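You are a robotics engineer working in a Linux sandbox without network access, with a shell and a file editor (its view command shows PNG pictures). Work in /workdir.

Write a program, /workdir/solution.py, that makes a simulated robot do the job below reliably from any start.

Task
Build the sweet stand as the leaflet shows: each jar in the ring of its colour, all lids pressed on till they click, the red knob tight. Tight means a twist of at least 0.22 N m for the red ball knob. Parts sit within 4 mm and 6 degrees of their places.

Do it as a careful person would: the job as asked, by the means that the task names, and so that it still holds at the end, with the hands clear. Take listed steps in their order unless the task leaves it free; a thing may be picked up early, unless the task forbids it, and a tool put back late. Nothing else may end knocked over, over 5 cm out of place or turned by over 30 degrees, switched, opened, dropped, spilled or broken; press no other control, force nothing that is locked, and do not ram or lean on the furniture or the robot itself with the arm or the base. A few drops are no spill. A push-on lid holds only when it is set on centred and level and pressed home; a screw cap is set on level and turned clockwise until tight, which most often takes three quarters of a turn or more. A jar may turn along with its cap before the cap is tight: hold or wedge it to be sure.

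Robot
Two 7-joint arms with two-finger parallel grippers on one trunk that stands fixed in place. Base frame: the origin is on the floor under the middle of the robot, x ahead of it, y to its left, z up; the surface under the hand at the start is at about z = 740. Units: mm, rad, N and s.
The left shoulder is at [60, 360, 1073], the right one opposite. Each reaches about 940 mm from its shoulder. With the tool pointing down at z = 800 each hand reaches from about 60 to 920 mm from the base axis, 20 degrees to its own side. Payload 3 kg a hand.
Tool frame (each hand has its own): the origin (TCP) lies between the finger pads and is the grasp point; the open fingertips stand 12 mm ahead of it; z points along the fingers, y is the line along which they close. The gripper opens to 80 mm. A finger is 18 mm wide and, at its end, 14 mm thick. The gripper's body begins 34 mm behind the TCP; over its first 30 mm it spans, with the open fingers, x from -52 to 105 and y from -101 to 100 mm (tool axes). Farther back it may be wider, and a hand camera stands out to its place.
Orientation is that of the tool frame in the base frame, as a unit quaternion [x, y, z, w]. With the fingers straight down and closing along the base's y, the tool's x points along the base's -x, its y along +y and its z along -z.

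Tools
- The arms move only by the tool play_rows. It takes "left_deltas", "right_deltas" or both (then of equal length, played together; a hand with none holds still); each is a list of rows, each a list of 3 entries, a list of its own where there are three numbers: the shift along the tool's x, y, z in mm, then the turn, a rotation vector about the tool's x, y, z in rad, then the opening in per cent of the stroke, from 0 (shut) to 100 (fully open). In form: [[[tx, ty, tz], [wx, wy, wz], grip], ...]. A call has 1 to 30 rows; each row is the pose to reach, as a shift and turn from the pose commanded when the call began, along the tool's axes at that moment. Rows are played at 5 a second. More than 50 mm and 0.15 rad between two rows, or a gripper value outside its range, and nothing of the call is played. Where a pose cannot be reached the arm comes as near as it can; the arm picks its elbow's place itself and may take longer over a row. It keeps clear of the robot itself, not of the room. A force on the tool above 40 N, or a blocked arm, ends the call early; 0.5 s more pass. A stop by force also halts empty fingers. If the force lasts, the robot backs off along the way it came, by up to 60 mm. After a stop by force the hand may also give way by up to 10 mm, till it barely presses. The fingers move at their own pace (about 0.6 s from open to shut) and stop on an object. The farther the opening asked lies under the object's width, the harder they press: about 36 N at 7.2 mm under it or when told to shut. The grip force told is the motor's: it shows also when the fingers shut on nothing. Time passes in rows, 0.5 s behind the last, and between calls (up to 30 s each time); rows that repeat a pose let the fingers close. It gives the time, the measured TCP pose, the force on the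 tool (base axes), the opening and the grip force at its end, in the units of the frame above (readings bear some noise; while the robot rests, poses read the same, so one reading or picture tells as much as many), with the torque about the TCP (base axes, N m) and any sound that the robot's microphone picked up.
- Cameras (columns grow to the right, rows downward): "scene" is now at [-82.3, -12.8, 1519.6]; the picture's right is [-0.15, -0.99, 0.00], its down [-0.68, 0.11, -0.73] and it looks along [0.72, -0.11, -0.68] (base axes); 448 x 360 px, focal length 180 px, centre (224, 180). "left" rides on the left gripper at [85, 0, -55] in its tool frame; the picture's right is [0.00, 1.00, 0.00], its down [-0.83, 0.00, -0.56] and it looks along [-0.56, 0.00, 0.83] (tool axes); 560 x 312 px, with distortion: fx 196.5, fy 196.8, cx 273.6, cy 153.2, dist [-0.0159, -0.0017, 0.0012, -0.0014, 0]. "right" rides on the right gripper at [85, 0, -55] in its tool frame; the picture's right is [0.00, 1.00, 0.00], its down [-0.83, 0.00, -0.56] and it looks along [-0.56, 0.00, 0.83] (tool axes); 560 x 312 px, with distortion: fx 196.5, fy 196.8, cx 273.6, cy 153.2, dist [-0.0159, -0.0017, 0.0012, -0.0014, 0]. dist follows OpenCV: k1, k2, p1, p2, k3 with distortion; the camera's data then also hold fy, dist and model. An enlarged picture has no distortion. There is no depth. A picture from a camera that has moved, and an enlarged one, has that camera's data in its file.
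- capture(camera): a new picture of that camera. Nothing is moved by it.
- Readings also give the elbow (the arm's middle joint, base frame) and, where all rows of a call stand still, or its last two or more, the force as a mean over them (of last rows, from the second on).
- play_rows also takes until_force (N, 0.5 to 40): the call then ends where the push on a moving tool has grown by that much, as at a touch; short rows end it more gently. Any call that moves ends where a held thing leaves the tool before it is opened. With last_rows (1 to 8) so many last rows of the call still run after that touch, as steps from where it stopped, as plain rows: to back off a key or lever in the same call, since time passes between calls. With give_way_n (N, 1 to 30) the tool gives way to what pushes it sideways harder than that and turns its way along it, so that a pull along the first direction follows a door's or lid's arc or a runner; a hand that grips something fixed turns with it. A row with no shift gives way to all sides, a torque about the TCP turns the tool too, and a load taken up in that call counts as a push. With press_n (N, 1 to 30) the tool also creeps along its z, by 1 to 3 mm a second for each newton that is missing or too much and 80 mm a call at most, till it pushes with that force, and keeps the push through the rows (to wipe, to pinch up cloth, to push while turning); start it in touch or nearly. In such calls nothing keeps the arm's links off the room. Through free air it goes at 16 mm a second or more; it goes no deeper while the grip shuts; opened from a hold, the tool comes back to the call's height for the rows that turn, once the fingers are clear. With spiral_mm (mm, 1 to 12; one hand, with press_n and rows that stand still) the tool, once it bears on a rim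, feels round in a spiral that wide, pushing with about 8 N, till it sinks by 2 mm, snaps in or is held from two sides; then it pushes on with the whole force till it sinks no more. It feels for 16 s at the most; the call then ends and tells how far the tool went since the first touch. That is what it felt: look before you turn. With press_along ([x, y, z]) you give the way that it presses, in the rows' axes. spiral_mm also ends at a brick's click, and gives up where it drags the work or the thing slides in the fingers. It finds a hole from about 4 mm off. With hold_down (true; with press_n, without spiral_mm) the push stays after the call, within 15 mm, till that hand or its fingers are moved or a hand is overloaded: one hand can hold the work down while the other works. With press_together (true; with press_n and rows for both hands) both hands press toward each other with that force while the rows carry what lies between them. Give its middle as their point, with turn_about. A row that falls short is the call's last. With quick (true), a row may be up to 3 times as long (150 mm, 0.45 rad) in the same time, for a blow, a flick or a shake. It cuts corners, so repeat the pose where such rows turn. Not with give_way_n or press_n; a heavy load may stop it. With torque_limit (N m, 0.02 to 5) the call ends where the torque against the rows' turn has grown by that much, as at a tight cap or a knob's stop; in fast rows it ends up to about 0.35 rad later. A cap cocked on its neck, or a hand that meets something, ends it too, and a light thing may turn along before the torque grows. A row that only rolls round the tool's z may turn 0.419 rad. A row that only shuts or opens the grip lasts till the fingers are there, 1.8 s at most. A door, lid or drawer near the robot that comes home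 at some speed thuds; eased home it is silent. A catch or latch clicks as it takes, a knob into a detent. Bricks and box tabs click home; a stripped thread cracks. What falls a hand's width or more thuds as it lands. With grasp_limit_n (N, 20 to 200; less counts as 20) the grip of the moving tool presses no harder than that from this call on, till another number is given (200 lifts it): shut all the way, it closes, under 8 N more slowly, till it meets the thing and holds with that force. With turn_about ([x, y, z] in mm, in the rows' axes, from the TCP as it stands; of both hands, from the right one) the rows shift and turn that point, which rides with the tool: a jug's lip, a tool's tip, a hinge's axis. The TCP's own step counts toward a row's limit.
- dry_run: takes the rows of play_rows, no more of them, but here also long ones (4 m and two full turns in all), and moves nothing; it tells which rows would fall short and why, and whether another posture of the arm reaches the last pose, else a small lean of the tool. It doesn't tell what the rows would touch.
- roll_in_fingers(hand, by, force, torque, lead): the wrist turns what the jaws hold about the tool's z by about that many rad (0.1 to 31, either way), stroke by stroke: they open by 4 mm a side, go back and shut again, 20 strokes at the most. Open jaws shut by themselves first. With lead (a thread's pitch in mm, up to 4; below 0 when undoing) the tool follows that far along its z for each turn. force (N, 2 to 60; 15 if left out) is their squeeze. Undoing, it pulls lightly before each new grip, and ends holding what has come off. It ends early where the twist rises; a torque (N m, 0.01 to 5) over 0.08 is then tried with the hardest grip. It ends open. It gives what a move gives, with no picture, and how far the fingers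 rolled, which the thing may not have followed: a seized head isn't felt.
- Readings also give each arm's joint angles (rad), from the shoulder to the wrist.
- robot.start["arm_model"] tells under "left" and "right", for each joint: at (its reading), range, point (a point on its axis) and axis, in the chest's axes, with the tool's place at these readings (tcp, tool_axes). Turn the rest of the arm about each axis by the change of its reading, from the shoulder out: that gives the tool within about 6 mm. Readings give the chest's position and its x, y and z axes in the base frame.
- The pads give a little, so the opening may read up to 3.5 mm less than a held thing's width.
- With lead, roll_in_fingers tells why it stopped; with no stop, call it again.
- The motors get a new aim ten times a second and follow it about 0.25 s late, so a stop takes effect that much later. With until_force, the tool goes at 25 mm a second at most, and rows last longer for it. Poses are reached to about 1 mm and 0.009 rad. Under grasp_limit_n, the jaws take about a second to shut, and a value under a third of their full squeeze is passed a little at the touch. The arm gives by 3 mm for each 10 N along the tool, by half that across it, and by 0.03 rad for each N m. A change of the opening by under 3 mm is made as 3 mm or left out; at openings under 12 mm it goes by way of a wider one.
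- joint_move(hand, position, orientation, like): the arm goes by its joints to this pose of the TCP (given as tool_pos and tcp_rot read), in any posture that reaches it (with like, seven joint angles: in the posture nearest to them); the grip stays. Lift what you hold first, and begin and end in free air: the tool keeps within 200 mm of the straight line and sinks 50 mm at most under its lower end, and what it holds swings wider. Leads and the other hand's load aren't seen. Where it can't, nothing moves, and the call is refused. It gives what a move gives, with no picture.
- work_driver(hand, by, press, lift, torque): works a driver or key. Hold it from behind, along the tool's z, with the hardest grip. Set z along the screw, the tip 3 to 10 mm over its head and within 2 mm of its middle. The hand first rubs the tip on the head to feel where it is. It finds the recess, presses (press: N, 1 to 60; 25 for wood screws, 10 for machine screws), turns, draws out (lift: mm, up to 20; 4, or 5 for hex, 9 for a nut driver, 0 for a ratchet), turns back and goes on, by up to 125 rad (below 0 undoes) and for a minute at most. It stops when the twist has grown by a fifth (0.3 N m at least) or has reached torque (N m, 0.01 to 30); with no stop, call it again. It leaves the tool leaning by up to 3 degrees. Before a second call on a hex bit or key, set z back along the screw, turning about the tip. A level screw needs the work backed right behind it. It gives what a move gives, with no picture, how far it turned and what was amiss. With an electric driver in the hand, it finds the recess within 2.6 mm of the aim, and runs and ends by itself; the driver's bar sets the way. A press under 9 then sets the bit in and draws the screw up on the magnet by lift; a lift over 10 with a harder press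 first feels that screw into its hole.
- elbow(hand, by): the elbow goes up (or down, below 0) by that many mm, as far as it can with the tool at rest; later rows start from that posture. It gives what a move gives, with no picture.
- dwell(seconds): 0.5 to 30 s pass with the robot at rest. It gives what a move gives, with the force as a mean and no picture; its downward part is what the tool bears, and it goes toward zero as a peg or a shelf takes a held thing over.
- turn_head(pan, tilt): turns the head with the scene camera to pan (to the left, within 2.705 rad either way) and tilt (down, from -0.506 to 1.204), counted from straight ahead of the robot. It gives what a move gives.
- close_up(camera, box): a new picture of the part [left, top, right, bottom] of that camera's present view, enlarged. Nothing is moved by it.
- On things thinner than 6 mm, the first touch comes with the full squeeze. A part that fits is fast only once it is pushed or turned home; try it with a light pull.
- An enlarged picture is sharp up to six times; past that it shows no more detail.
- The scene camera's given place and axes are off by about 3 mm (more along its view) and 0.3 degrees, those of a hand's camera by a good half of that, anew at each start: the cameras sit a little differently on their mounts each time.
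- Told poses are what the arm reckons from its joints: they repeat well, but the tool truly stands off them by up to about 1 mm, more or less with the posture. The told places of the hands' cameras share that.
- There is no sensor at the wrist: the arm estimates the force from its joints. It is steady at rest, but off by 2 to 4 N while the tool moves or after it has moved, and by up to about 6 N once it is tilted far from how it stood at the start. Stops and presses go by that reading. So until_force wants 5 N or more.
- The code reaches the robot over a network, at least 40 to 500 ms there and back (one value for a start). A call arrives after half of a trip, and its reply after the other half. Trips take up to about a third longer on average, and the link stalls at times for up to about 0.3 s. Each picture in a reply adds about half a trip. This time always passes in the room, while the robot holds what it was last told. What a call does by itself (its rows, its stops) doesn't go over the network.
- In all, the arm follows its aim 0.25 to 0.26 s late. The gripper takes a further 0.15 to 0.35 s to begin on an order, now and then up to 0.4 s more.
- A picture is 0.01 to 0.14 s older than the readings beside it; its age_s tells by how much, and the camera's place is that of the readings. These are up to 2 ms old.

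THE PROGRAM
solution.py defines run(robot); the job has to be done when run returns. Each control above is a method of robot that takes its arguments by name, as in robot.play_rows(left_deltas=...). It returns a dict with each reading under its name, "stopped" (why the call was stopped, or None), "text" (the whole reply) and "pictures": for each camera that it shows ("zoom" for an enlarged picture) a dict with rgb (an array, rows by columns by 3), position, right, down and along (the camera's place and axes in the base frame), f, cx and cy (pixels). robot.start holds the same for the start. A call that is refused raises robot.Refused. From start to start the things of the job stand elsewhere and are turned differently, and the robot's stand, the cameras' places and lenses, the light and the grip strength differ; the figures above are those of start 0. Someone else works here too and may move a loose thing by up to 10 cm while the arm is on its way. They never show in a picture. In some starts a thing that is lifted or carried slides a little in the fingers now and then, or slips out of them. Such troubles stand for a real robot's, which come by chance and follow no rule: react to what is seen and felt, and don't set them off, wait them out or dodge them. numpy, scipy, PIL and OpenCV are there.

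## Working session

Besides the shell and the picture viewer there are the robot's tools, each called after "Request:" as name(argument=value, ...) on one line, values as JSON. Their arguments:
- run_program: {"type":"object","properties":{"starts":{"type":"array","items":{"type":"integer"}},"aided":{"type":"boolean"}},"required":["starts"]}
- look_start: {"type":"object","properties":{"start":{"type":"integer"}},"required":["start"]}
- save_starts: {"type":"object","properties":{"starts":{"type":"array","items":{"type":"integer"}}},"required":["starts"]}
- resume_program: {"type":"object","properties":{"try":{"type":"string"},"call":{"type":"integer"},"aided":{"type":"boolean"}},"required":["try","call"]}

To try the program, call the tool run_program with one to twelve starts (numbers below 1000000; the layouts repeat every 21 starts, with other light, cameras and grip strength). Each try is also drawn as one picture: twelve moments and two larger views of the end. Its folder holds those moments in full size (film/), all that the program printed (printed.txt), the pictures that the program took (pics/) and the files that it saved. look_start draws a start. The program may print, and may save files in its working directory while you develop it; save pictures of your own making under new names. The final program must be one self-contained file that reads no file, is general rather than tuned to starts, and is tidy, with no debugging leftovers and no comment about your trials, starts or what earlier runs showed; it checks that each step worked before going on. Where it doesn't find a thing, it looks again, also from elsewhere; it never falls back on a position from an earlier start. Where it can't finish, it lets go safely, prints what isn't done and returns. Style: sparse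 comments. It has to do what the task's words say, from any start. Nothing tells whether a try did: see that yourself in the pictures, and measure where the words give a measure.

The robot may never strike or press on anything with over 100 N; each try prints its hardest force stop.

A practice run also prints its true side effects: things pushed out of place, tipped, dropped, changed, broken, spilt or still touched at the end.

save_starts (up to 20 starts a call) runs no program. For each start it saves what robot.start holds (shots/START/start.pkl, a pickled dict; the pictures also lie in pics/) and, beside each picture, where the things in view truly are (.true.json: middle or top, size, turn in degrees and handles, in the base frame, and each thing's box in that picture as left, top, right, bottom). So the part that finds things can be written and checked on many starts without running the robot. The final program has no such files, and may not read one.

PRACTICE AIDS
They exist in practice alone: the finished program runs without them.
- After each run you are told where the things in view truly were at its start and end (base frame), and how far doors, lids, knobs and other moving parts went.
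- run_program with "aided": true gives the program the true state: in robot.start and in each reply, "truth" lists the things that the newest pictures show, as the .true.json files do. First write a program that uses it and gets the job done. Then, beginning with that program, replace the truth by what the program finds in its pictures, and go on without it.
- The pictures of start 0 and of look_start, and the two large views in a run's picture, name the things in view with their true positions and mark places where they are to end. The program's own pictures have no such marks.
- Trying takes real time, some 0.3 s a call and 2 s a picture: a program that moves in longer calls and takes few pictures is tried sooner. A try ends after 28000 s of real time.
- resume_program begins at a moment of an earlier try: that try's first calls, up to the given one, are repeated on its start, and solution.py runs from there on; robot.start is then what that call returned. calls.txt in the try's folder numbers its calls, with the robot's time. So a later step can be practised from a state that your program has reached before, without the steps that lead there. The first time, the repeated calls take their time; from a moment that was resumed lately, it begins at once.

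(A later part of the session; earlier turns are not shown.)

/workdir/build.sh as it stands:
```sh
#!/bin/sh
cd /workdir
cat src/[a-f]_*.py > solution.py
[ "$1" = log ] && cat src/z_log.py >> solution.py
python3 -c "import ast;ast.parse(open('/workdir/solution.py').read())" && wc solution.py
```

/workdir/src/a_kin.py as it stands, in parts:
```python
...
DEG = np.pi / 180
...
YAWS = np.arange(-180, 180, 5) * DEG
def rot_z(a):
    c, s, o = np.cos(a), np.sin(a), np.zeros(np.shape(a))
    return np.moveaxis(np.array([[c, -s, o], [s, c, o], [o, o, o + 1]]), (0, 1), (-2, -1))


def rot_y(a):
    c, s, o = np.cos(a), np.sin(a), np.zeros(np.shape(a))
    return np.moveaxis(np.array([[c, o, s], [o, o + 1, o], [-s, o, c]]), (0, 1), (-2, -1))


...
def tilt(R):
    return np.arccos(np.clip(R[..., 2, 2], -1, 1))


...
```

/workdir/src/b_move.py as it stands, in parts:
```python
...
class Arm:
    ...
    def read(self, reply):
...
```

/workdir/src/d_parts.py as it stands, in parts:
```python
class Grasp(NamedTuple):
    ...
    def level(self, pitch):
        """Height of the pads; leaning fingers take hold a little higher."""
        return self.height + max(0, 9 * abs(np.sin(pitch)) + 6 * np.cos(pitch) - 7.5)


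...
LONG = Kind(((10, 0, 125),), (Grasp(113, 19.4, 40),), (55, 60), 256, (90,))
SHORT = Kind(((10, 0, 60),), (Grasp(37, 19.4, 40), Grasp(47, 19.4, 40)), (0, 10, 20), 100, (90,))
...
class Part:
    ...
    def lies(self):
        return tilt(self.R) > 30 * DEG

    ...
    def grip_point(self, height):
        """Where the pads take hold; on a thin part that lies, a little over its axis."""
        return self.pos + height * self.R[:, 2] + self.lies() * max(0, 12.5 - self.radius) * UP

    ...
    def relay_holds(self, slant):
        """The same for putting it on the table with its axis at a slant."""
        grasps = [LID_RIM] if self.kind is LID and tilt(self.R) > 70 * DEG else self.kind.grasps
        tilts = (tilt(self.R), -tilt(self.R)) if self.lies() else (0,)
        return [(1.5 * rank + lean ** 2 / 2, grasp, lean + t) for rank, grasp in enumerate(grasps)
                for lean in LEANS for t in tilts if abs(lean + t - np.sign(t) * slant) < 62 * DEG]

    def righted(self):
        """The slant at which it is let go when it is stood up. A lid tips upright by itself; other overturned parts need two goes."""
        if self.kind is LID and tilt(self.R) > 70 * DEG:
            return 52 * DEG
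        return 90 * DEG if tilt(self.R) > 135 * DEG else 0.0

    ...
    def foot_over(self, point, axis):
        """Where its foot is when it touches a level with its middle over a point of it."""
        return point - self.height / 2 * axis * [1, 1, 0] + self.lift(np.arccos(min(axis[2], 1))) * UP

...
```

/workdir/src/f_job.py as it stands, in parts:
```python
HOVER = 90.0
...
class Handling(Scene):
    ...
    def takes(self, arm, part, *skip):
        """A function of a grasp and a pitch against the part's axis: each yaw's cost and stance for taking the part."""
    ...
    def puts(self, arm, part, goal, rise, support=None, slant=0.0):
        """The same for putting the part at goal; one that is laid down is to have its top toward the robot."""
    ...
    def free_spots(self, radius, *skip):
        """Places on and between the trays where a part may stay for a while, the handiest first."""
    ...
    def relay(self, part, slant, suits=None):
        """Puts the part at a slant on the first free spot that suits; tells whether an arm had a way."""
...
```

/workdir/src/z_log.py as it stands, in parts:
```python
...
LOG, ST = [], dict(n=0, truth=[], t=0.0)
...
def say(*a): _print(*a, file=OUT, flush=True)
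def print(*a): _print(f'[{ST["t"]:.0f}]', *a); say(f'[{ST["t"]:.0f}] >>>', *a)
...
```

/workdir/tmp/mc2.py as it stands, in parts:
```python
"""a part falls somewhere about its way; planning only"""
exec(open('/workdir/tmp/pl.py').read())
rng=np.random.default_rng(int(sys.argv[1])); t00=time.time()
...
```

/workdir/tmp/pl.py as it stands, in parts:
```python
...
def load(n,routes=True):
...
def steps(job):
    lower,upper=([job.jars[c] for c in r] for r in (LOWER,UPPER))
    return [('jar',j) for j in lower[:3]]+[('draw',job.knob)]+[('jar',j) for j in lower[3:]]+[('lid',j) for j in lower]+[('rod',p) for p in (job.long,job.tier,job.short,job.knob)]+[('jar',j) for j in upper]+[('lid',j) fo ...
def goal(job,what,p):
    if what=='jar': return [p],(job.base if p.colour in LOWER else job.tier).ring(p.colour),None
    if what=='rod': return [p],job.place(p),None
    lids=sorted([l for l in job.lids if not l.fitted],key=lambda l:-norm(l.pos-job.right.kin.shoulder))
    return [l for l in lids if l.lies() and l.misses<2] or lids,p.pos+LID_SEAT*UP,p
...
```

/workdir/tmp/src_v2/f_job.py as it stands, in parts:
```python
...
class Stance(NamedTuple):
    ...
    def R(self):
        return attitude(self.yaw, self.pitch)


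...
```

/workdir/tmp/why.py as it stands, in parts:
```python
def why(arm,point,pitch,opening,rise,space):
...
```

```bash
cd /workdir; export OPENBLAS_NUM_THREADS=1; cat tmp/off.py; cat tmp/why.py; cat > tmp/d1.py <<'E'
exec(open('/workdir/tmp/pl.py').read())
job=load(7,routes=False); S=[s for s in steps(job) if s[0]!='draw']; k=10
for what,p in S[:k]:
    c,seat,sup=goal(job,what,p); q=c[0]; q.pos,q.R,q.on_stand,q.fitted=seat,job.base.R,True,True
q=job.long; xy=np.array([740.,60]); 
for az in (-175,-150,155):
    q.R=rot_z(az*DEG)@rot_y(90*DEG); q.pos=q.foot_over(np.r_[xy,744],q.R[:,2])
    for arm in job.arms:
        t=job.takes(arm,q)
        print(az,arm.side,[(round(h[2]/DEG),round(float(t(*h[1:])[0].min()),1)) for h in q.relay_holds(0.0)])
for spot in job.free_spots(10,q)[:5]:
    for arm in job.arms:
        t=job.puts(arm,q,spot,HOVER)
        print(spot,arm.side,[(round(h[2]/DEG),round(float(t(*h[1:])[0].min()),1)) for h in q.relay_holds(0.0)])
E
./build.sh; python3 tmp/d1.py
```

```text
"""offline scene from a run's first survey"""
exec(open('/workdir/tmp/dev.py').read())
exec(compile(open('/workdir/src/f_job.py').read(),'/workdir/src/f_job.py','exec'))
class Stub:
    class Refused(Exception): pass
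    def __init__(s,n): s.start=pickle.load(open(f'/workdir/shots/{n%21%20}/start.pkl','rb'))
def scene(run,first=None):
    r=Run(run); job=Job(Stub(int(run.split('start')[1])))
    ks=[k for k,d in r.pics.items() if 'overview' in d['by']]
    ks=ks[:9] if first is None else [k for k in ks if k>=first][:9]
    job.overview=lambda spread:[View(r.pic(k),r.pics[k]['mount']) for k in ks]
    def park(arm):
        p,R=np.array(PARKING[arm.side]),attitude(0.,0.); arm.q=arm.nearest(p,R,arm.q); arm.p,arm.R=p*1.,R; arm.parked=True
    job.park=park
    for a in job.arms: park(a)
    job.survey()
    return r,job
def advance(job,stage):
    """puts parts on the stand: 1 jars, 2 lids, 3 long, 4 tier, 5 short, 6 knob, 7 upper jars"""
    b=job.base
    def on(p,pos): p.pos,p.on_stand,p.fitted=pos,True,True
    lids=sorted(job.lids,key=lambda l:-norm(l.pos-job.right.kin.shoulder))
    for c,l in zip(LOWER,lids):
        if stage>=1: on(job.jars[c],b.ring(c))
        if stage>=2: on(l,b.ring(c)+LID_SEAT*UP)
    for s,p in ((3,job.long),(4,job.tier),(5,job.short),(6,job.knob)):
        if stage>=s: on(p,b.pos+STACK[p.kind]*UP); p.R=b.R
    if stage>=7:
        for c in UPPER: on(job.jars[c],job.tier.ring(c))
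import json
def rawpic(run,n):
    f=f'/workdir/runs/{run}/pics/{n:03d}_zoom'
    d=json.load(open(f+'.json')); d={k:(np.array(v) if isinstance(v,list) else v) for k,v in d.items()}
    d['rgb']=cv2.imread(f+'.png')[...,::-1].copy(); return d
def scene2(run,ks=None):
    job=Job(Stub(int(run.split('start')[1])))
    ns=sorted(int(f.split('/')[-1].split('_')[0]) for f in glob.glob(f'/workdir/runs/{run}/pics/*zoom.png'))
    m=[mount_from(rawpic(run,n))[0] for n in ns[:2]]
    ks=ks or ns[2:11]
    job.overview=lambda spread:[View(rawpic(run,k),m[i>=4]) for i,k in enumerate(ks)]
    def park(arm):
        p,R=np.array(PARKING[arm.side]),attitude(0.,0.); arm.q=arm.nearest(p,R,arm.q); arm.p,arm.R=p*1.,R; arm.parked=True
    job.park=park
    for a in job.arms: park(a)
    job.survey()
    return job
def why(arm,point,pitch,opening,rise,space):
    R, balls = attitude(YAWS, pitch + 0 * YAWS), hand_balls(opening)
    low = point - R @ PAD
    heights = np.linspace(0, rise, int(rise / 22) + 2)
    gap, floor = space.tool_gap(low + heights[:, None, None] * UP, R, balls)
    gap, floor = gap.min(0), floor.min(0); s=''
    costs=arm.approaches(point,pitch,opening,rise,space)[0]
    for i in range(len(YAWS)):
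        if np.isnan(gap[i]): s+=' '; continue
        q = arm.postures(low[i], R[i]); high = arm.postures(low[i] + rise * UP, R[i])
        if not len(q): s+='.'
        elif not len(high): s+=','
        elif gap[i]<=3.5: s+='g'
        elif floor[i]<=.5: s+='f'
        elif np.isfinite(costs[i]): s+=str(min(9,int(costs[i])))
        else:
            _, _, c, r = arm.kin.forward(q)
            s+='L' if (space.gap(c,r)<=8).all() else 'T' if ((c[...,2]-r).min(-1)-TABLE-20<=8).all() else 'E' if np.isinf(arm.strain(q,space)).all() else 'H'
    return s
 1674 10637 82505 solution.py
-175 left [(-60, inf), (-55, inf), (-50, inf), (60, inf), (50, inf), (40, inf), (35, inf)]
-175 right [(-60, inf), (-55, inf), (-50, inf), (60, inf), (50, inf), (40, inf), (35, inf)]
-150 left [(-60, inf), (-55, inf), (-50, inf), (60, inf), (50, inf), (40, inf), (35, inf)]
-150 right [(-60, inf), (-55, inf), (-50, inf), (60, inf), (50, inf), (40, inf), (35, inf)]
155 left [(-60, inf), (-55, inf), (-50, inf), (60, inf), (50, inf), (40, inf), (35, inf)]
155 right [(-60, inf), (-55, inf), (-50, inf), (60, inf), (50, inf), (40, inf), (35, inf)]
[620.   0. 744.] left [(-60, 0.0), (-55, 0.0), (-50, 0.0), (60, 0.0), (50, 0.0), (40, 0.0), (35, 0.0)]
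[620.   0. 744.] right [(-60, 0.0), (-55, 0.0), (-50, 0.0), (60, 0.0), (50, 0.0), (40, 0.0), (35, 0.0)]
[ 600. -100.  740.] left [(-60, 0.0), (-55, 0.0), (-50, 0.0), (60, 0.0), (50, 0.0), (40, 0.0), (35, 0.0)]
[ 600. -100.  740.] right [(-60, 0.0), (-55, 0.0), (-50, 0.0), (60, 0.1), (50, 0.0), (40, 0.0), (35, 0.0)]
[680.   0. 744.] left [(-60, 0.0), (-55, 0.0), (-50, 0.0), (60, 0.0), (50, 0.0), (40, 0.0), (35, 0.0)]
[680.   0. 744.] right [(-60, 0.1), (-55, 0.0), (-50, 0.0), (60, 0.0), (50, 0.0), (40, 0.0), (35, 0.0)]
[660. -80. 740.] left [(-60, 0.0), (-55, 0.0), (-50, 0.0), (60, 0.0), (50, 0.0), (40, 0.0), (35, 0.0)]
[660. -80. 740.] right [(-60, 0.0), (-55, 0.0), (-50, 0.0), (60, 0.1), (50, 0.0), (40, 0.0), (35, 0.0)]
[ 600. -160.  740.] left [(-60, 0.0), (-55, 0.0), (-50, 0.0), (60, 0.0), (50, 0.0), (40, 0.0), (35, 0.0)]
[ 600. -160.  740.] right [(-60, 0.0), (-55, 0.0), (-50, 0.0), (60, 0.1), (50, 0.1), (40, 0.0), (35, 0.0)]
```

```bash
cd /workdir; export OPENBLAS_NUM_THREADS=1; cat > tmp/d1.py <<'E'
exec(open('/workdir/tmp/pl.py').read()); exec(open('/workdir/tmp/why.py').read())
job=load(7,routes=False); S=[s for s in steps(job) if s[0]!='draw']; k=10
for what,p in S[:k]:
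    c,seat,sup=goal(job,what,p); q=c[0]; q.pos,q.R,q.on_stand,q.fitted=seat,job.base.R,True,True
q=job.long; print(job.trays, job.obstacles, [(p.name,p.pos.round()) for p in job.parts if not p.on_stand])
for xy in ([740.,60],[680,20],[640,0]):
  for az in (-175,155):
    q.R=rot_z(az*DEG)@rot_y(90*DEG); q.pos=q.foot_over(np.r_[xy,744],q.R[:,2])
    for arm in job.arms:
        space, axis = job.space(arm, q), q.R[:, 2] @ rot_z(YAWS)
        lean = np.where(abs(axis[:, 1]) < 0.5, np.arctan2(axis[:, 0], axis[:, 2]), np.nan)
        for _,g,pitch in q.relay_holds(0.0):
            print(xy,az,arm.side[0],round(pitch/DEG),why(arm,q.grip_point(g.level(pitch)),pitch-lean,g.opening,HOVER,space))
E
python3 tmp/d1.py
```

```text
[Tray(middle=array([718., 108.]), yaw=np.float64(0.0)), Tray(middle=array([ 716., -514.]), yaw=np.float64(-0.026179938779914945))] {'peg of the long sleeve': (np.float64(828.5447114680421), np.float64(221.11235557199947), 6, 740.0, 775.0), 'peg of the short sleeve': (np.float64(826.7186870284746), np.float64(15.99267163113497), 6, 740.0, 775.0)} [('upper tier', array([ 776., -572.,  744.])), ('long sleeve', array([829., 221., 744.])), ('short sleeve', array([827.,  16., 744.])), ('knob', array([788., 159., 744.])), ('purple jar', array([621., 101., 744.])), ('pink jar', array([718.,  71., 744.])), ('white jar', array([718., 219., 744.])), ('lid', array([ 597., -473.,  744.])), ('lid', array([ 595., -549.,  744.])), ('lid', array([ 582., -287.,  740.]))]
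[740.0, 60] -175 l -60 ........                        gggggggggggg                        ....
[740.0, 60] -175 l -55 g.......                        gggggggggggg                        gggg
[740.0, 60] -175 l -50 gggg....                        gggggggggggg                        gggg
[740.0, 60] -175 l 60 gggggggg                        ............                        gggg
[740.0, 60] -175 l 50 gggggggg                        gggggggg....                        gggg
[740.0, 60] -175 l 40 gggggggg                        gggggggggg..                        gggg
[740.0, 60] -175 l 35 gggggggg                        gggggggggg..                        gggg
[740.0, 60] -175 r -60 ........                        gggggggggggg                        ....
[740.0, 60] -175 r -55 ........                        gggggggggggg                        ....
[740.0, 60] -175 r -50 ........                        gggggggggggg                        ....
[740.0, 60] -175 r 60 gggggggg                        ............                        gggg
[740.0, 60] -175 r 50 gggggggg                        ............                        gggg
[740.0, 60] -175 r 40 gggggggg                        ...ggggggggg                        gggg
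[740.0, 60] -175 r 35 gggggggg                        ..gggggggggg                        gggg
[740.0, 60] 155 l -60 .                         ggggggggggg                        ...........
[740.0, 60] 155 l -55 g                         ggggggggggg                        ggggggggggg
[740.0, 60] 155 l -50 g                         ggggggggggg                        ggggggggggg
[740.0, 60] 155 l 60 g                         ...........                        ggggggggggg
[740.0, 60] 155 l 50 g                         ggggggggggg                        ggggggggggg
[740.0, 60] 155 l 40 g                         ggggggggggg                        ggggggggggg
[740.0, 60] 155 l 35 g                         ggggggggggg                        ggggggggggg
[740.0, 60] 155 r -60 .                         ggggggggggg                        ...........
[740.0, 60] 155 r -55 .                         ggggggggggg                        ...........
[740.0, 60] 155 r -50 .                         ggggggggggg                        ...........
[740.0, 60] 155 r 60 g                         ...........                        ggggggggggg
[740.0, 60] 155 r 50 g                         ...........                        ggggggggggg
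[740.0, 60] 155 r 40 g                         ...........                        .gggggggggg
[740.0, 60] 155 r 35 g                         .........gg                        .gggggggggg
[680, 20] -175 l -60 ........                        ggggggggg100                        ggg.
[680, 20] -175 l -55 ggg.....                        gggggggg1000                        gggg
[680, 20] -175 l -50 ggggff..                        ggggggggffff                        gggg
[680, 20] -175 l 60 ggggg100                        ggg.........                        gggg
[680, 20] -175 l 50 gggg1000                        ggggggggf...                        gggg
[680, 20] -175 l 40 gggfffff                        gggggggfff..                        gggg
[680, 20] -175 l 35 ggffffff                        ggggggffff..                        gggg
[680, 20] -175 r -60 ........                        ggggggggg100                        ....
[680, 20] -175 r -55 ggggffff                        gggggggg1000                        ....
[680, 20] -175 r -50 ggggffff                        ggggggggffff                        .ggg
[680, 20] -175 r 60 ggggg100                        ............                        gggg
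[680, 20] -175 r 50 gggg1000                        ..ggggggffff                        gggg
[680, 20] -175 r 40 gggfffff                        gggggggfffff                        gggg
[680, 20] -175 r 35 ggfffff.                        ggggggffffff                        gggg
[680, 20] 155 l -60 g                         ggggggggggg                        ggggggggggg
[680, 20] 155 l -55 g                         ggggggggggg                        ggggggggggg
[680, 20] 155 l -50 g                         ggggggggggg                        ggggggggggg
[680, 20] 155 l 60 g                         ggggggggggg                        ggggggggggg
[680, 20] 155 l 50 g                         ggggggggggg                        ggggggggggg
[680, 20] 155 l 40 g                         ggggggggggg                        ggggggggggg
[680, 20] 155 l 35 g                         ggggggggggg                        gggg...gggg
[680, 20] 155 r -60 .                         ggggggggggg                        ...........
[680, 20] 155 r -55 .                         ggggggggggg                        ...........
[680, 20] 155 r -50 g                         ggggggggggg                        ..........g
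[680, 20] 155 r 60 g                         ...........                        ggggggggggg
[680, 20] 155 r 50 g                         .........gg                        ggggggggggg
[680, 20] 155 r 40 g                         .......gggg                        ggggggggggg
[680, 20] 155 r 35 g                         .......gggg                        ggggggggggg
[640, 0] -175 l -60 f.......                        gggfffffffff                        gggf
[640, 0] -175 l -55 ffff....                        gggfffffffff                        gggf
[640, 0] -175 l -50 ffffff..                        ggffffffffff                        ggff
[640, 0] -175 l 60 ffffffff                        gggff.......                        gggf
[640, 0] -175 l 50 ffffffff                        ggfffffff...                        ggff
[640, 0] -175 l 40 ffffffff                        ggffffffff..                        ggff
[640, 0] -175 l 35 ffffffff                        gfffffffff..                        gfff
[640, 0] -175 r -60 ffffffff                        gggfffffffff                        ...f
[640, 0] -175 r -55 ffffffff                        gggfffffffff                        gggf
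[640, 0] -175 r -50 ffffffff                        ggffffffffff                        ggff
[640, 0] -175 r 60 ffffffff                        ...fffffffff                        gggf
[640, 0] -175 r 50 ffffffff                        ggffffffffff                        ggff
[640, 0] -175 r 40 ffffffff                        ggffffffffff                        ggff
[640, 0] -175 r 35 ffffff..                        gfffffffffff                        gfff
[640, 0] 155 l -60 f                         gggggggggg1                        ggggggggggg
[640, 0] 155 l -55 f                         ggggggggg10                        ggggggggggf
[640, 0] 155 l -50 f                         gggggggggff                        ggggggggggf
[640, 0] 155 l 60 1                         ggggggggggf                        ggggggggggg
[640, 0] 155 l 50 0                         gggggggggff                        gggggggggg1
[640, 0] 155 l 40 0                         ggggggggfff                        ggggggggg10
[640, 0] 155 l 35 0                         gggggggffff                        ggg....g200
[640, 0] 155 r -60 .                         gggggggggg1                        ...........
[640, 0] 155 r -55 f                         ggggggggg10                        .........gf
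[640, 0] 155 r -50 f                         gggggggggff                        .......gggf
[640, 0] 155 r 60 1                         ...........                        ggggggggggg
[640, 0] 155 r 50 0                         .......ggff                        gggggggggg1
[640, 0] 155 r 40 0                         ......ggfff                        ggggggggg10
[640, 0] 155 r 35 0                         ......gffff                        gggggggg100
```

```bash
cd /workdir; export OPENBLAS_NUM_THREADS=1; cp -r src tmp/src_v5; python3 tmp/pt.py <<'E'
@@ d_parts.py
<<<<
    def lift(self, slant):
====
    def next_slants(self):
        """Slants at which it may be put down next: righted, or else as it lies but with its top toward the robot."""
        turned = not self.lies() or self.turned_round and self.R[0, 2] < -0.8
        return [self.righted()] + [tilt(self.R)] * int(not turned)

    def lift(self, slant):
>>>>
<<<<
        self.misses = 0
====
        self.turned_round = False
        self.misses = 0
>>>>
@@ f_job.py
<<<<
        for slant in (part.righted(), tilt(part.R)):
            for _ in range(2 if part.kind in (LONG, SHORT) else 1):
                if not slant and self.relay(part, slant, handy) or self.relay(part, slant):
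                    return True
====
        for turning, slant in enumerate(part.next_slants()):
            for _ in range(2 if part.kind in (LONG, SHORT) else 1):
                if not slant and self.relay(part, slant, handy) or self.relay(part, slant):
                    part.turned_round = bool(turning)
                    return True
>>>>
<<<<
part.relay_holds(part.lies() * tilt(part.R)):
====
part.relay_holds(part.next_slants()[-1]):
>>>>
@@ z_log.py
<<<<
    if any('limit' in l or 'thud' in l or 'crack' in l for l in x): print(x)
====
    st = reply.get('stopped')
    if st: say('    ! STOP', ST['t'], st, reply[self.side + '_tool_pos'], reply[self.side + '_wrist_force'], [f.name for f in traceback.extract_stack()[-7:-2]])
    if any('limit' in l or 'thud' in l or 'crack' in l for l in x): print(x)
>>>>
E
./build.sh log
```

```text
patched 3
 1752 11351 87892 solution.py
```

Request:
run_program(starts=[20,38,29], aided=true)

```text
start 20: the program ran to its end; ended at 1259 s after 623 calls; force stops 0; side effects: none; picture: runs/025_start20/film.png
truly, at the start (base frame, mm): sweet stand base middle [786.0, -209.0, 874.0], turned -92.0 degrees; red sweet jar middle [783.0, 147.0, 781.0], turned 10.0 degrees; yellow sweet jar middle [656.0, 69.0, 781.0], turned 26.0 degrees; green sweet jar middle [766.0, -7.0, 781.0], turned 13.0 degrees; blue sweet jar middle [637.0, 174.0, 781.0], turned 76.0 degrees; orange sweet jar middle [656.0, -7.0, 781.0], turned 88.0 degrees; pink sweet jar middle [766.0, 69.0, 781.0], turned -175.0 degrees; purple sweet jar middle [870.0, 156.0, 781.0], turned -146.0 degrees; white sweet jar middle [767.0, 221.0, 781.0], turned 175.0 degrees; long spacer sleeve middle [876.0, 221.0, 806.0], turned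 0.0 degrees; short spacer sleeve middle [696.0, 156.0, 774.0], turned 155.0 degrees; upper tier middle [822.0, -569.0, 764.0], turned -88.0 degrees; jar lid middle [634.0, -404.0, 758.0], turned 2.0 degrees; jar lid middle [621.0, -287.0, 754.0], turned 164.0 degrees; jar lid middle [798.0, -430.0, 758.0], turned 54.0 degrees; jar lid middle [880.0, -415.0, 758.0], turned 32.0 degrees
truly, at the end (base frame, mm): sweet stand base middle [786.0, -209.0, 874.0], turned -92.0 degrees; red sweet jar middle [711.0, -206.0, 813.0], turned -20.0 degrees; yellow sweet jar middle [761.0, -280.0, 813.0], turned 5.0 degrees; green sweet jar middle [847.0, -256.0, 813.0], turned 42.0 degrees; blue sweet jar middle [849.0, -166.0, 813.0], turned -29.0 degrees; orange sweet jar middle [766.0, -136.0, 813.0], turned 122.0 degrees; pink sweet jar middle [759.0, -252.0, 943.0], turned -161.0 degrees; purple sweet jar middle [838.0, -211.0, 943.0], turned -180.0 degrees; white sweet jar middle [762.0, -164.0, 943.0], turned 78.0 degrees; long spacer sleeve middle [786.0, -210.0, 838.0], turned -49.0 degrees; short spacer sleeve middle [786.0, -208.0, 971.0], turned 122.0 degrees; upper tier middle [785.0, -209.0, 921.0], turned -92.0 degrees; jar lid middle [762.0, -164.0, 986.0], turned -22.0 degrees; jar lid middle [759.0, -252.0, 986.0], turned 179.0 degrees; jar lid middle [761.0, -280.0, 856.0], turned 109.0 degrees; jar lid middle [847.0, -256.0, 856.0], turned 122.0 degrees
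[1259] The stand is built.
[1259] cpu 126

start 38: the program ran to its end; ended at 1366 s after 677 calls; force stops 0; side effects: none; picture: runs/025_start38/film.png
truly, at the start (base frame, mm): sweet stand base middle [784.0, -207.0, 874.0], turned -89.0 degrees; red sweet jar middle [717.0, 146.0, 781.0], turned 110.0 degrees; yellow sweet jar middle [611.0, 65.0, 781.0], turned 29.0 degrees; green sweet jar middle [724.0, -6.0, 781.0], turned 15.0 degrees; blue sweet jar middle [705.0, 231.0, 781.0], turned -64.0 degrees; orange sweet jar middle [614.0, -11.0, 781.0], turned 91.0 degrees; pink sweet jar middle [721.0, 70.0, 781.0], turned -172.0 degrees; purple sweet jar middle [629.0, 184.0, 781.0], turned 94.0 degrees; white sweet jar middle [836.0, 141.0, 781.0], turned -58.0 degrees; long spacer sleeve middle [824.0, 227.0, 806.0], turned 3.0 degrees; short spacer sleeve middle [827.0, 42.0, 774.0], turned -117.0 degrees; upper tier middle [770.0, -559.0, 764.0], turned -93.0 degrees; jar lid middle [610.0, -195.0, 754.0], turned -5.0 degrees; jar lid middle [676.0, -384.0, 758.0], turned -3.0 degrees; jar lid middle [755.0, -387.0, 758.0], turned -3.0 degrees; jar lid middle [835.0, -412.0, 758.0], turned -33.0 degrees
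truly, at the end (base frame, mm): sweet stand base middle [784.0, -207.0, 874.0], turned -89.0 degrees; red sweet jar middle [709.0, -208.0, 813.0], turned 70.0 degrees; yellow sweet jar middle [763.0, -280.0, 813.0], turned 34.0 degrees; green sweet jar middle [847.0, -251.0, 813.0], turned 29.0 degrees; blue sweet jar middle [844.0, -162.0, 813.0], turned 160.0 degrees; orange sweet jar middle [760.0, -135.0, 813.0], turned 126.0 degrees; pink sweet jar middle [760.0, -252.0, 943.0], turned -162.0 degrees; purple sweet jar middle [837.0, -206.0, 943.0], turned -9.0 degrees; white sweet jar middle [758.0, -163.0, 943.0], turned -154.0 degrees; long spacer sleeve middle [784.0, -207.0, 838.0], turned -68.0 degrees; short spacer sleeve middle [784.0, -207.0, 971.0], turned -119.0 degrees; upper tier middle [784.0, -207.0, 921.0], turned -89.0 degrees; jar lid middle [837.0, -206.0, 986.0], turned 1.0 degrees; jar lid middle [709.0, -208.0, 856.0], turned -3.0 degrees; jar lid middle [763.0, -280.0, 856.0], turned -12.0 degrees; jar lid middle [847.0, -251.0, 856.0], turned 8.0 degrees
[96] setback: the yellow jar is not where it was
[658] setback: the upper tier is off its place
[1366] The stand is built.
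[1366] cpu 109

start 29: the program ran to its end; ended at 1217 s after 665 calls; force stops 0; side effects: none; picture: runs/025_start29/film.png
truly, at the start (base frame, mm): sweet stand base middle [789.0, -195.0, 874.0], turned -86.0 degrees; red sweet jar middle [797.0, 145.0, 781.0], turned 178.0 degrees; yellow sweet jar middle [662.0, 86.0, 781.0], turned 21.0 degrees; green sweet jar middle [764.0, 1.0, 781.0], turned 8.0 degrees; blue sweet jar middle [675.0, 238.0, 781.0], turned 7.0 degrees; orange sweet jar middle [655.0, 11.0, 781.0], turned 83.0 degrees; pink sweet jar middle [771.0, 76.0, 781.0], turned -180.0 degrees; purple sweet jar middle [668.0, 162.0, 781.0], turned -118.0 degrees; white sweet jar middle [785.0, 228.0, 781.0], turned 170.0 degrees; long spacer sleeve middle [894.0, 218.0, 806.0], turned -5.0 degrees; short spacer sleeve middle [886.0, 129.0, 774.0], turned 168.0 degrees; upper tier middle [838.0, -555.0, 764.0], turned -86.0 degrees; jar lid middle [607.0, -236.0, 754.0], turned -24.0 degrees; jar lid middle [725.0, -391.0, 758.0], turned 4.0 degrees; jar lid middle [805.0, -386.0, 758.0], turned 4.0 degrees; jar lid middle [873.0, -420.0, 758.0], turned 1.0 degrees
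truly, at the end (base frame, mm): sweet stand base middle [789.0, -195.0, 874.0], turned -86.0 degrees; red sweet jar middle [715.0, -201.0, 813.0], turned 153.0 degrees; yellow sweet jar middle [773.0, -269.0, 813.0], turned 5.0 degrees; green sweet jar middle [855.0, -235.0, 813.0], turned 50.0 degrees; blue sweet jar middle [848.0, -146.0, 813.0], turned -112.0 degrees; orange sweet jar middle [762.0, -125.0, 813.0], turned 121.0 degrees; pink sweet jar middle [767.0, -242.0, 943.0], turned 143.0 degrees; purple sweet jar middle [842.0, -191.0, 943.0], turned -167.0 degrees; white sweet jar middle [760.0, -153.0, 943.0], turned 96.0 degrees; long spacer sleeve middle [790.0, -195.0, 838.0], turned -120.0 degrees; short spacer sleeve middle [789.0, -196.0, 971.0], turned 143.0 degrees; upper tier middle [789.0, -196.0, 921.0], turned -85.0 degrees; jar lid middle [767.0, -242.0, 986.0], turned -3.0 degrees; jar lid middle [848.0, -146.0, 856.0], turned -71.0 degrees; jar lid middle [773.0, -269.0, 856.0], turned 5.0 degrees; jar lid middle [855.0, -235.0, 856.0], turned 66.0 degrees
[326] setback: the lid is not where it was
[599] setback: the long sleeve is not where it was
[1217] The stand is built.
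[1217] cpu 121
```

```bash
cd /workdir; grep -n "STOP" runs/025_start20/log.txt | cut -c1-230 | head -30; echo; grep -n -B14 -A12 "upper tier is off" runs/025_start38/log.txt | cut -c1-230
```

```text
12:    ! STOP 76.0 stopped in row 16 (right hand): the force on the tool changed by as much as was asked; the commanded pose now lies on the row's line, as far along as the tool got [847.4, -259.6, 854.3] [0.2, 0.8, -0.9] ['g', 's
24:    ! STOP 115.0 stopped in row 17 (right hand): the force on the tool changed by as much as was asked; the commanded pose now lies on the row's line, as far along as the tool got [762.0, -281.9, 853.2] [-1.7, 1.9, 0.6] ['g', '
36:    ! STOP 151.9 stopped in row 15 (right hand): the force on the tool changed by as much as was asked; the commanded pose now lies on the row's line, as far along as the tool got [708.9, -207.7, 856.2] [-1.5, 1.0, -1.3] ['g', 
47:    ! STOP 200.8 stopped in row 20 (right hand): the force on the tool changed by as much as was asked; the commanded pose now lies on the row's line, as far along as the tool got [660.2, 80.2, 821.2] [-0.9, 0.1, 0.2] ['g', 'si
58:    ! STOP 248.7 stopped in row 18 (left hand): the force on the tool changed by as much as was asked; the commanded pose now lies on the row's line, as far along as the tool got [740.2, 99.6, 821.2] [0.2, -0.1, 0.1] ['g', 'sin
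67:    ! STOP 292.7 stopped in row 19 (right hand): the force on the tool changed by as much as was asked; the commanded pose now lies on the row's line, as far along as the tool got [658.3, -1.8, 767.4] [-1.0, 1.8, 0.0] ['g', 'si
78:    ! STOP 331.2 stopped in row 16 (right hand): the force on the tool changed by as much as was asked; the commanded pose now lies on the row's line, as far along as the tool got [848.5, -164.7, 856.1] [-0.9, 0.4, -0.4] ['g', 
90:    ! STOP 359.5 stopped in row 16 (right hand): the force on the tool changed by as much as was asked; the commanded pose now lies on the row's line, as far along as the tool got [765.7, -136.7, 853.2] [-0.2, 1.6, 0.5] ['g', '
102:    ! STOP 392.6 stopped in row 17 (right hand): the force on the tool changed by as much as was asked; the commanded pose now lies on the row's line, as far along as the tool got [847.6, -257.8, 870.2] [0.2, 1.8, 0.5] ['g', '
114:    ! STOP 424.2 stopped in row 16 (right hand): the force on the tool changed by as much as was asked; the commanded pose now lies on the row's line, as far along as the tool got [762.9, -281.7, 870.6] [-0.4, 0.7, -0.1] ['g',
126:    ! STOP 453.2 stopped in row 16 (right hand): the force on the tool changed by as much as was asked; the commanded pose now lies on the row's line, as far along as the tool got [712.6, -206.6, 870.3] [0.0, 0.7, -0.8] ['g', 
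138:    ! STOP 496.5 stopped in row 14 (right hand): the force on the tool changed by as much as was asked; the commanded pose now lies on the row's line, as far along as the tool got [848.6, -164.2, 872.1] [0.6, 0.7, -0.5] ['g', 
150:    ! STOP 541.8 stopped in row 16 (right hand): the force on the tool changed by as much as was asked; the commanded pose now lies on the row's line, as far along as the tool got [767.1, -136.9, 870.3] [-0.2, 0.3, 0.4] ['g', 
162:    ! STOP 590.5 stopped in row 20 (left hand): the force on the tool changed by as much as was asked; the commanded pose now lies on the row's line, as far along as the tool got [659.1, -98.9, 859.1] [-0.7, -0.3, 0.9] ['g', '
174:    ! STOP 650.8 stopped in row 18 (right hand): the force on the tool changed by as much as was asked; the commanded pose now lies on the row's line, as far along as the tool got [782.0, -207.6, 895.7] [0.3, -1.1, -2.5] ['g',
187:    ! STOP 702.5 stopped in row 18 (right hand): the force on the tool changed by as much as was asked; the commanded pose now lies on the row's line, as far along as the tool got [785.4, -206.3, 934.9] [0.8, -0.6, 0.2] ['g', 
208:    ! STOP 745.0 stopped in row 18 (right hand): the force on the tool changed by as much as was asked; the commanded pose now lies on the row's line, as far along as the tool got [785.5, -208.8, 986.2] [-0.9, -0.3, 0.6] ['g',
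220:    ! STOP 779.2 stopped in row 7 (right hand): the force on the tool changed by as much as was asked; the commanded pose now lies on the row's line, as far along as the tool got [786.4, -209.8, 1030.5] [0.8, 0.2, 1.7] ['g', '
222:    ! STOP 791.2 stopped in row 14 (right hand): the force on the tool changed by as much as was asked; the commanded pose now lies on the row's line, as far along as the tool got [786.3, -210.4, 1030.1] [1.1, 0.8, 1.5] ['g', 
228:    ! STOP 947.6 the twist at the wrist rose to the torque asked for [786.3, -210.1, 1030.7] [0.0, 0.0, 0.4] ['run', 'build', 'g', 'tighten', 'call']
237:    ! STOP 988.6 stopped in row 19 (left hand): the force on the tool changed by as much as was asked; the commanded pose now lies on the row's line, as far along as the tool got [678.9, 21.2, 822.7] [-0.4, 0.0, 0.8] ['g', 'si
248:    ! STOP 1030.5 stopped in row 17 (right hand): the force on the tool changed by as much as was asked; the commanded pose now lies on the row's line, as far along as the tool got [838.0, -212.5, 983.2] [-0.3, 0.4, 0.4] ['g',
262:    ! STOP 1070.0 stopped in row 17 (left hand): the force on the tool changed by as much as was asked; the commanded pose now lies on the row's line, as far along as the tool got [682.0, 19.2, 821.3] [-0.7, -0.9, 1.4] ['g', '
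278:    ! STOP 1106.8 stopped in row 16 (right hand): the force on the tool changed by as much as was asked; the commanded pose now lies on the row's line, as far along as the tool got [761.4, -162.3, 986.1] [0.6, -1.2, -1.7] ['g'
295:    ! STOP 1139.7 stopped in row 15 (right hand): the force on the tool changed by as much as was asked; the commanded pose now lies on the row's line, as far along as the tool got [757.4, -254.7, 985.4] [-0.3, 0.3, -1.7] ['g'
307:    ! STOP 1173.4 stopped in row 17 (right hand): the force on the tool changed by as much as was asked; the commanded pose now lies on the row's line, as far along as the tool got [838.7, -212.7, 1000.1] [-1.1, 0.0, 0.4] ['g'
319:    ! STOP 1213.1 stopped in row 15 (right hand): the force on the tool changed by as much as was asked; the commanded pose now lies on the row's line, as far along as the tool got [761.1, -163.5, 1000.1] [-0.3, -0.5, 0.8] ['g
331:    ! STOP 1247.3 stopped in row 17 (right hand): the force on the tool changed by as much as was asked; the commanded pose now lies on the row's line, as far along as the tool got [758.7, -253.3, 1000.3] [-0.7, 0.3, -0.7] ['g

178-    ! STOP 623.0 stopped in row 11 (right hand): the force on the tool changed by as much as was asked; the commanded pose now lies on the row's line, as far along as the tool got [782.2, -208.9, 1041.9] [-0.1, 1.4, -1.6] ['g'
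179-  [623] sink 987 20.2 force [-0.1  1.4 -1.6] cpu 0.0
180-    #86 check_hold upper tier share 0.83 moved [-0.  -0.   0.1] tilt 0.3 err [-0.2 -0.9 -1. ] prior [-0.2 -0.9 -1.1] yaw 0.1
181-    ! STOP 628.1 stopped in row 10 (right hand): the force on the tool changed by as much as was asked; the commanded pose now lies on the row's line, as far along as the tool got [781.2, -211.1, 1041.9] [-0.6, 0.7, -0.5] ['g'
182-  [628] sink 987 20.2 force [-0.6  0.7 -0.5] cpu 0.0
183-    #87 check_hold upper tier share 0.83 moved [ 0. -0. -0.] tilt 0.8 err [-0.2 -0.9 -0.7] prior [-0.2 -0.9 -0.7] yaw 0.2
184-    ! STOP 634.6 stopped in row 18 (right hand): the force on the tool changed by as much as was asked; the commanded pose now lies on the row's line, as far along as the tool got [782.1, -212.4, 1033.1] [2.7, 1.1, -2.2] ['g',
185-  [635] sink 987 11.4 force [ 2.7  1.1 -2.2] cpu 0.0
186-    #88 check_hold upper tier share 0.82 moved [ 0.1  0.  -0.1] tilt 1.3 err [ 0.2 -1.4 -0.8] prior [ 0.1 -1.4 -0.7] yaw 0.1
187-  [643] sink 987 -0.1 force [-0.5 -0.6 -3.7] cpu 0.0
188-  [647] sink 917 0.5 force [ 0.8  0.4 -2.1] cpu 0.0
189-    ! STOP 651.9 stopped in row 21 (right hand): the force on the tool changed by as much as was asked; the commanded pose now lies on the row's line, as far along as the tool got [783.8, -211.9, 934.2] [-1.0, 0.3, -1.8] ['g',
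190-  [652] sink 891 8.4 force [-1.   0.3 -1.8] cpu 0.0
191-    #89 locate upper tier share 0.88 moved [ 1.3 -1.2 -0.8] tilt 0.0 err [ 0.8 -1.5 -0.8] prior [-0.5 -0.4  0. ] yaw 0.1
192:[658] >>> setback: the upper tier is off its place
193-  [698] survey [] cpu 1.0
194-  [698] plan ('upper tier', [785.0, -209.0, 901.0], (25, (-45, -75), (-45, -80))) cpu 2.4
195-    #99 locate upper tier share 0.90 moved [ 0.3  0.2 -1.6] tilt 0.0 err [ 1.1 -1.4 -1.6] prior [ 0.8 -1.5  0. ] yaw 0.4
196-    #100 locate upper tier share 0.82 moved [-0.3  0.2 -1.6] tilt 0.0 err [ 0.8 -1.2 -1.6] prior [ 1.1 -1.4  0. ] yaw 0.4
197-  [722] take ('right', 'upper tier', 23.6) cpu 0.2
198-    #101 check_hold upper tier share 0.80 moved [ 0.1 -0.  -1.2] tilt 0.8 err [ 0.  -1.5 -0.8] prior [-0.1 -1.5  0.4] yaw 0.4
199-    #102 check_hold upper tier share 0.80 moved [ 0.   0.2 -0.5] tilt 1.3 err [ 0.1 -1.1 -1.3] prior [ 0.1 -1.3 -0.8] yaw 0.0
200-  [730] sink 987 0.8 force [-0.5  0.  -3.8] cpu 0.0
201-  [734] sink 917 -0.3 force [-2.   0.7 -0.7] cpu 0.0
202-    ! STOP 739.0 stopped in row 20 (right hand): the force on the tool changed by as much as was asked; the commanded pose now lies on the row's line, as far along as the tool got [785.4, -211.9, 933.6] [-0.6, 0.5, -0.7] ['g',
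203-  [739] sink 891 8.3 force [-0.6  0.5 -0.7] cpu 0.0
204-    #103 locate upper tier share 0.87 moved [ 0.7 -0.7 -0.9] tilt 0.0 err [ 0.2 -1.  -0.9] prior [-0.5 -0.4  0. ] yaw 0.2
```

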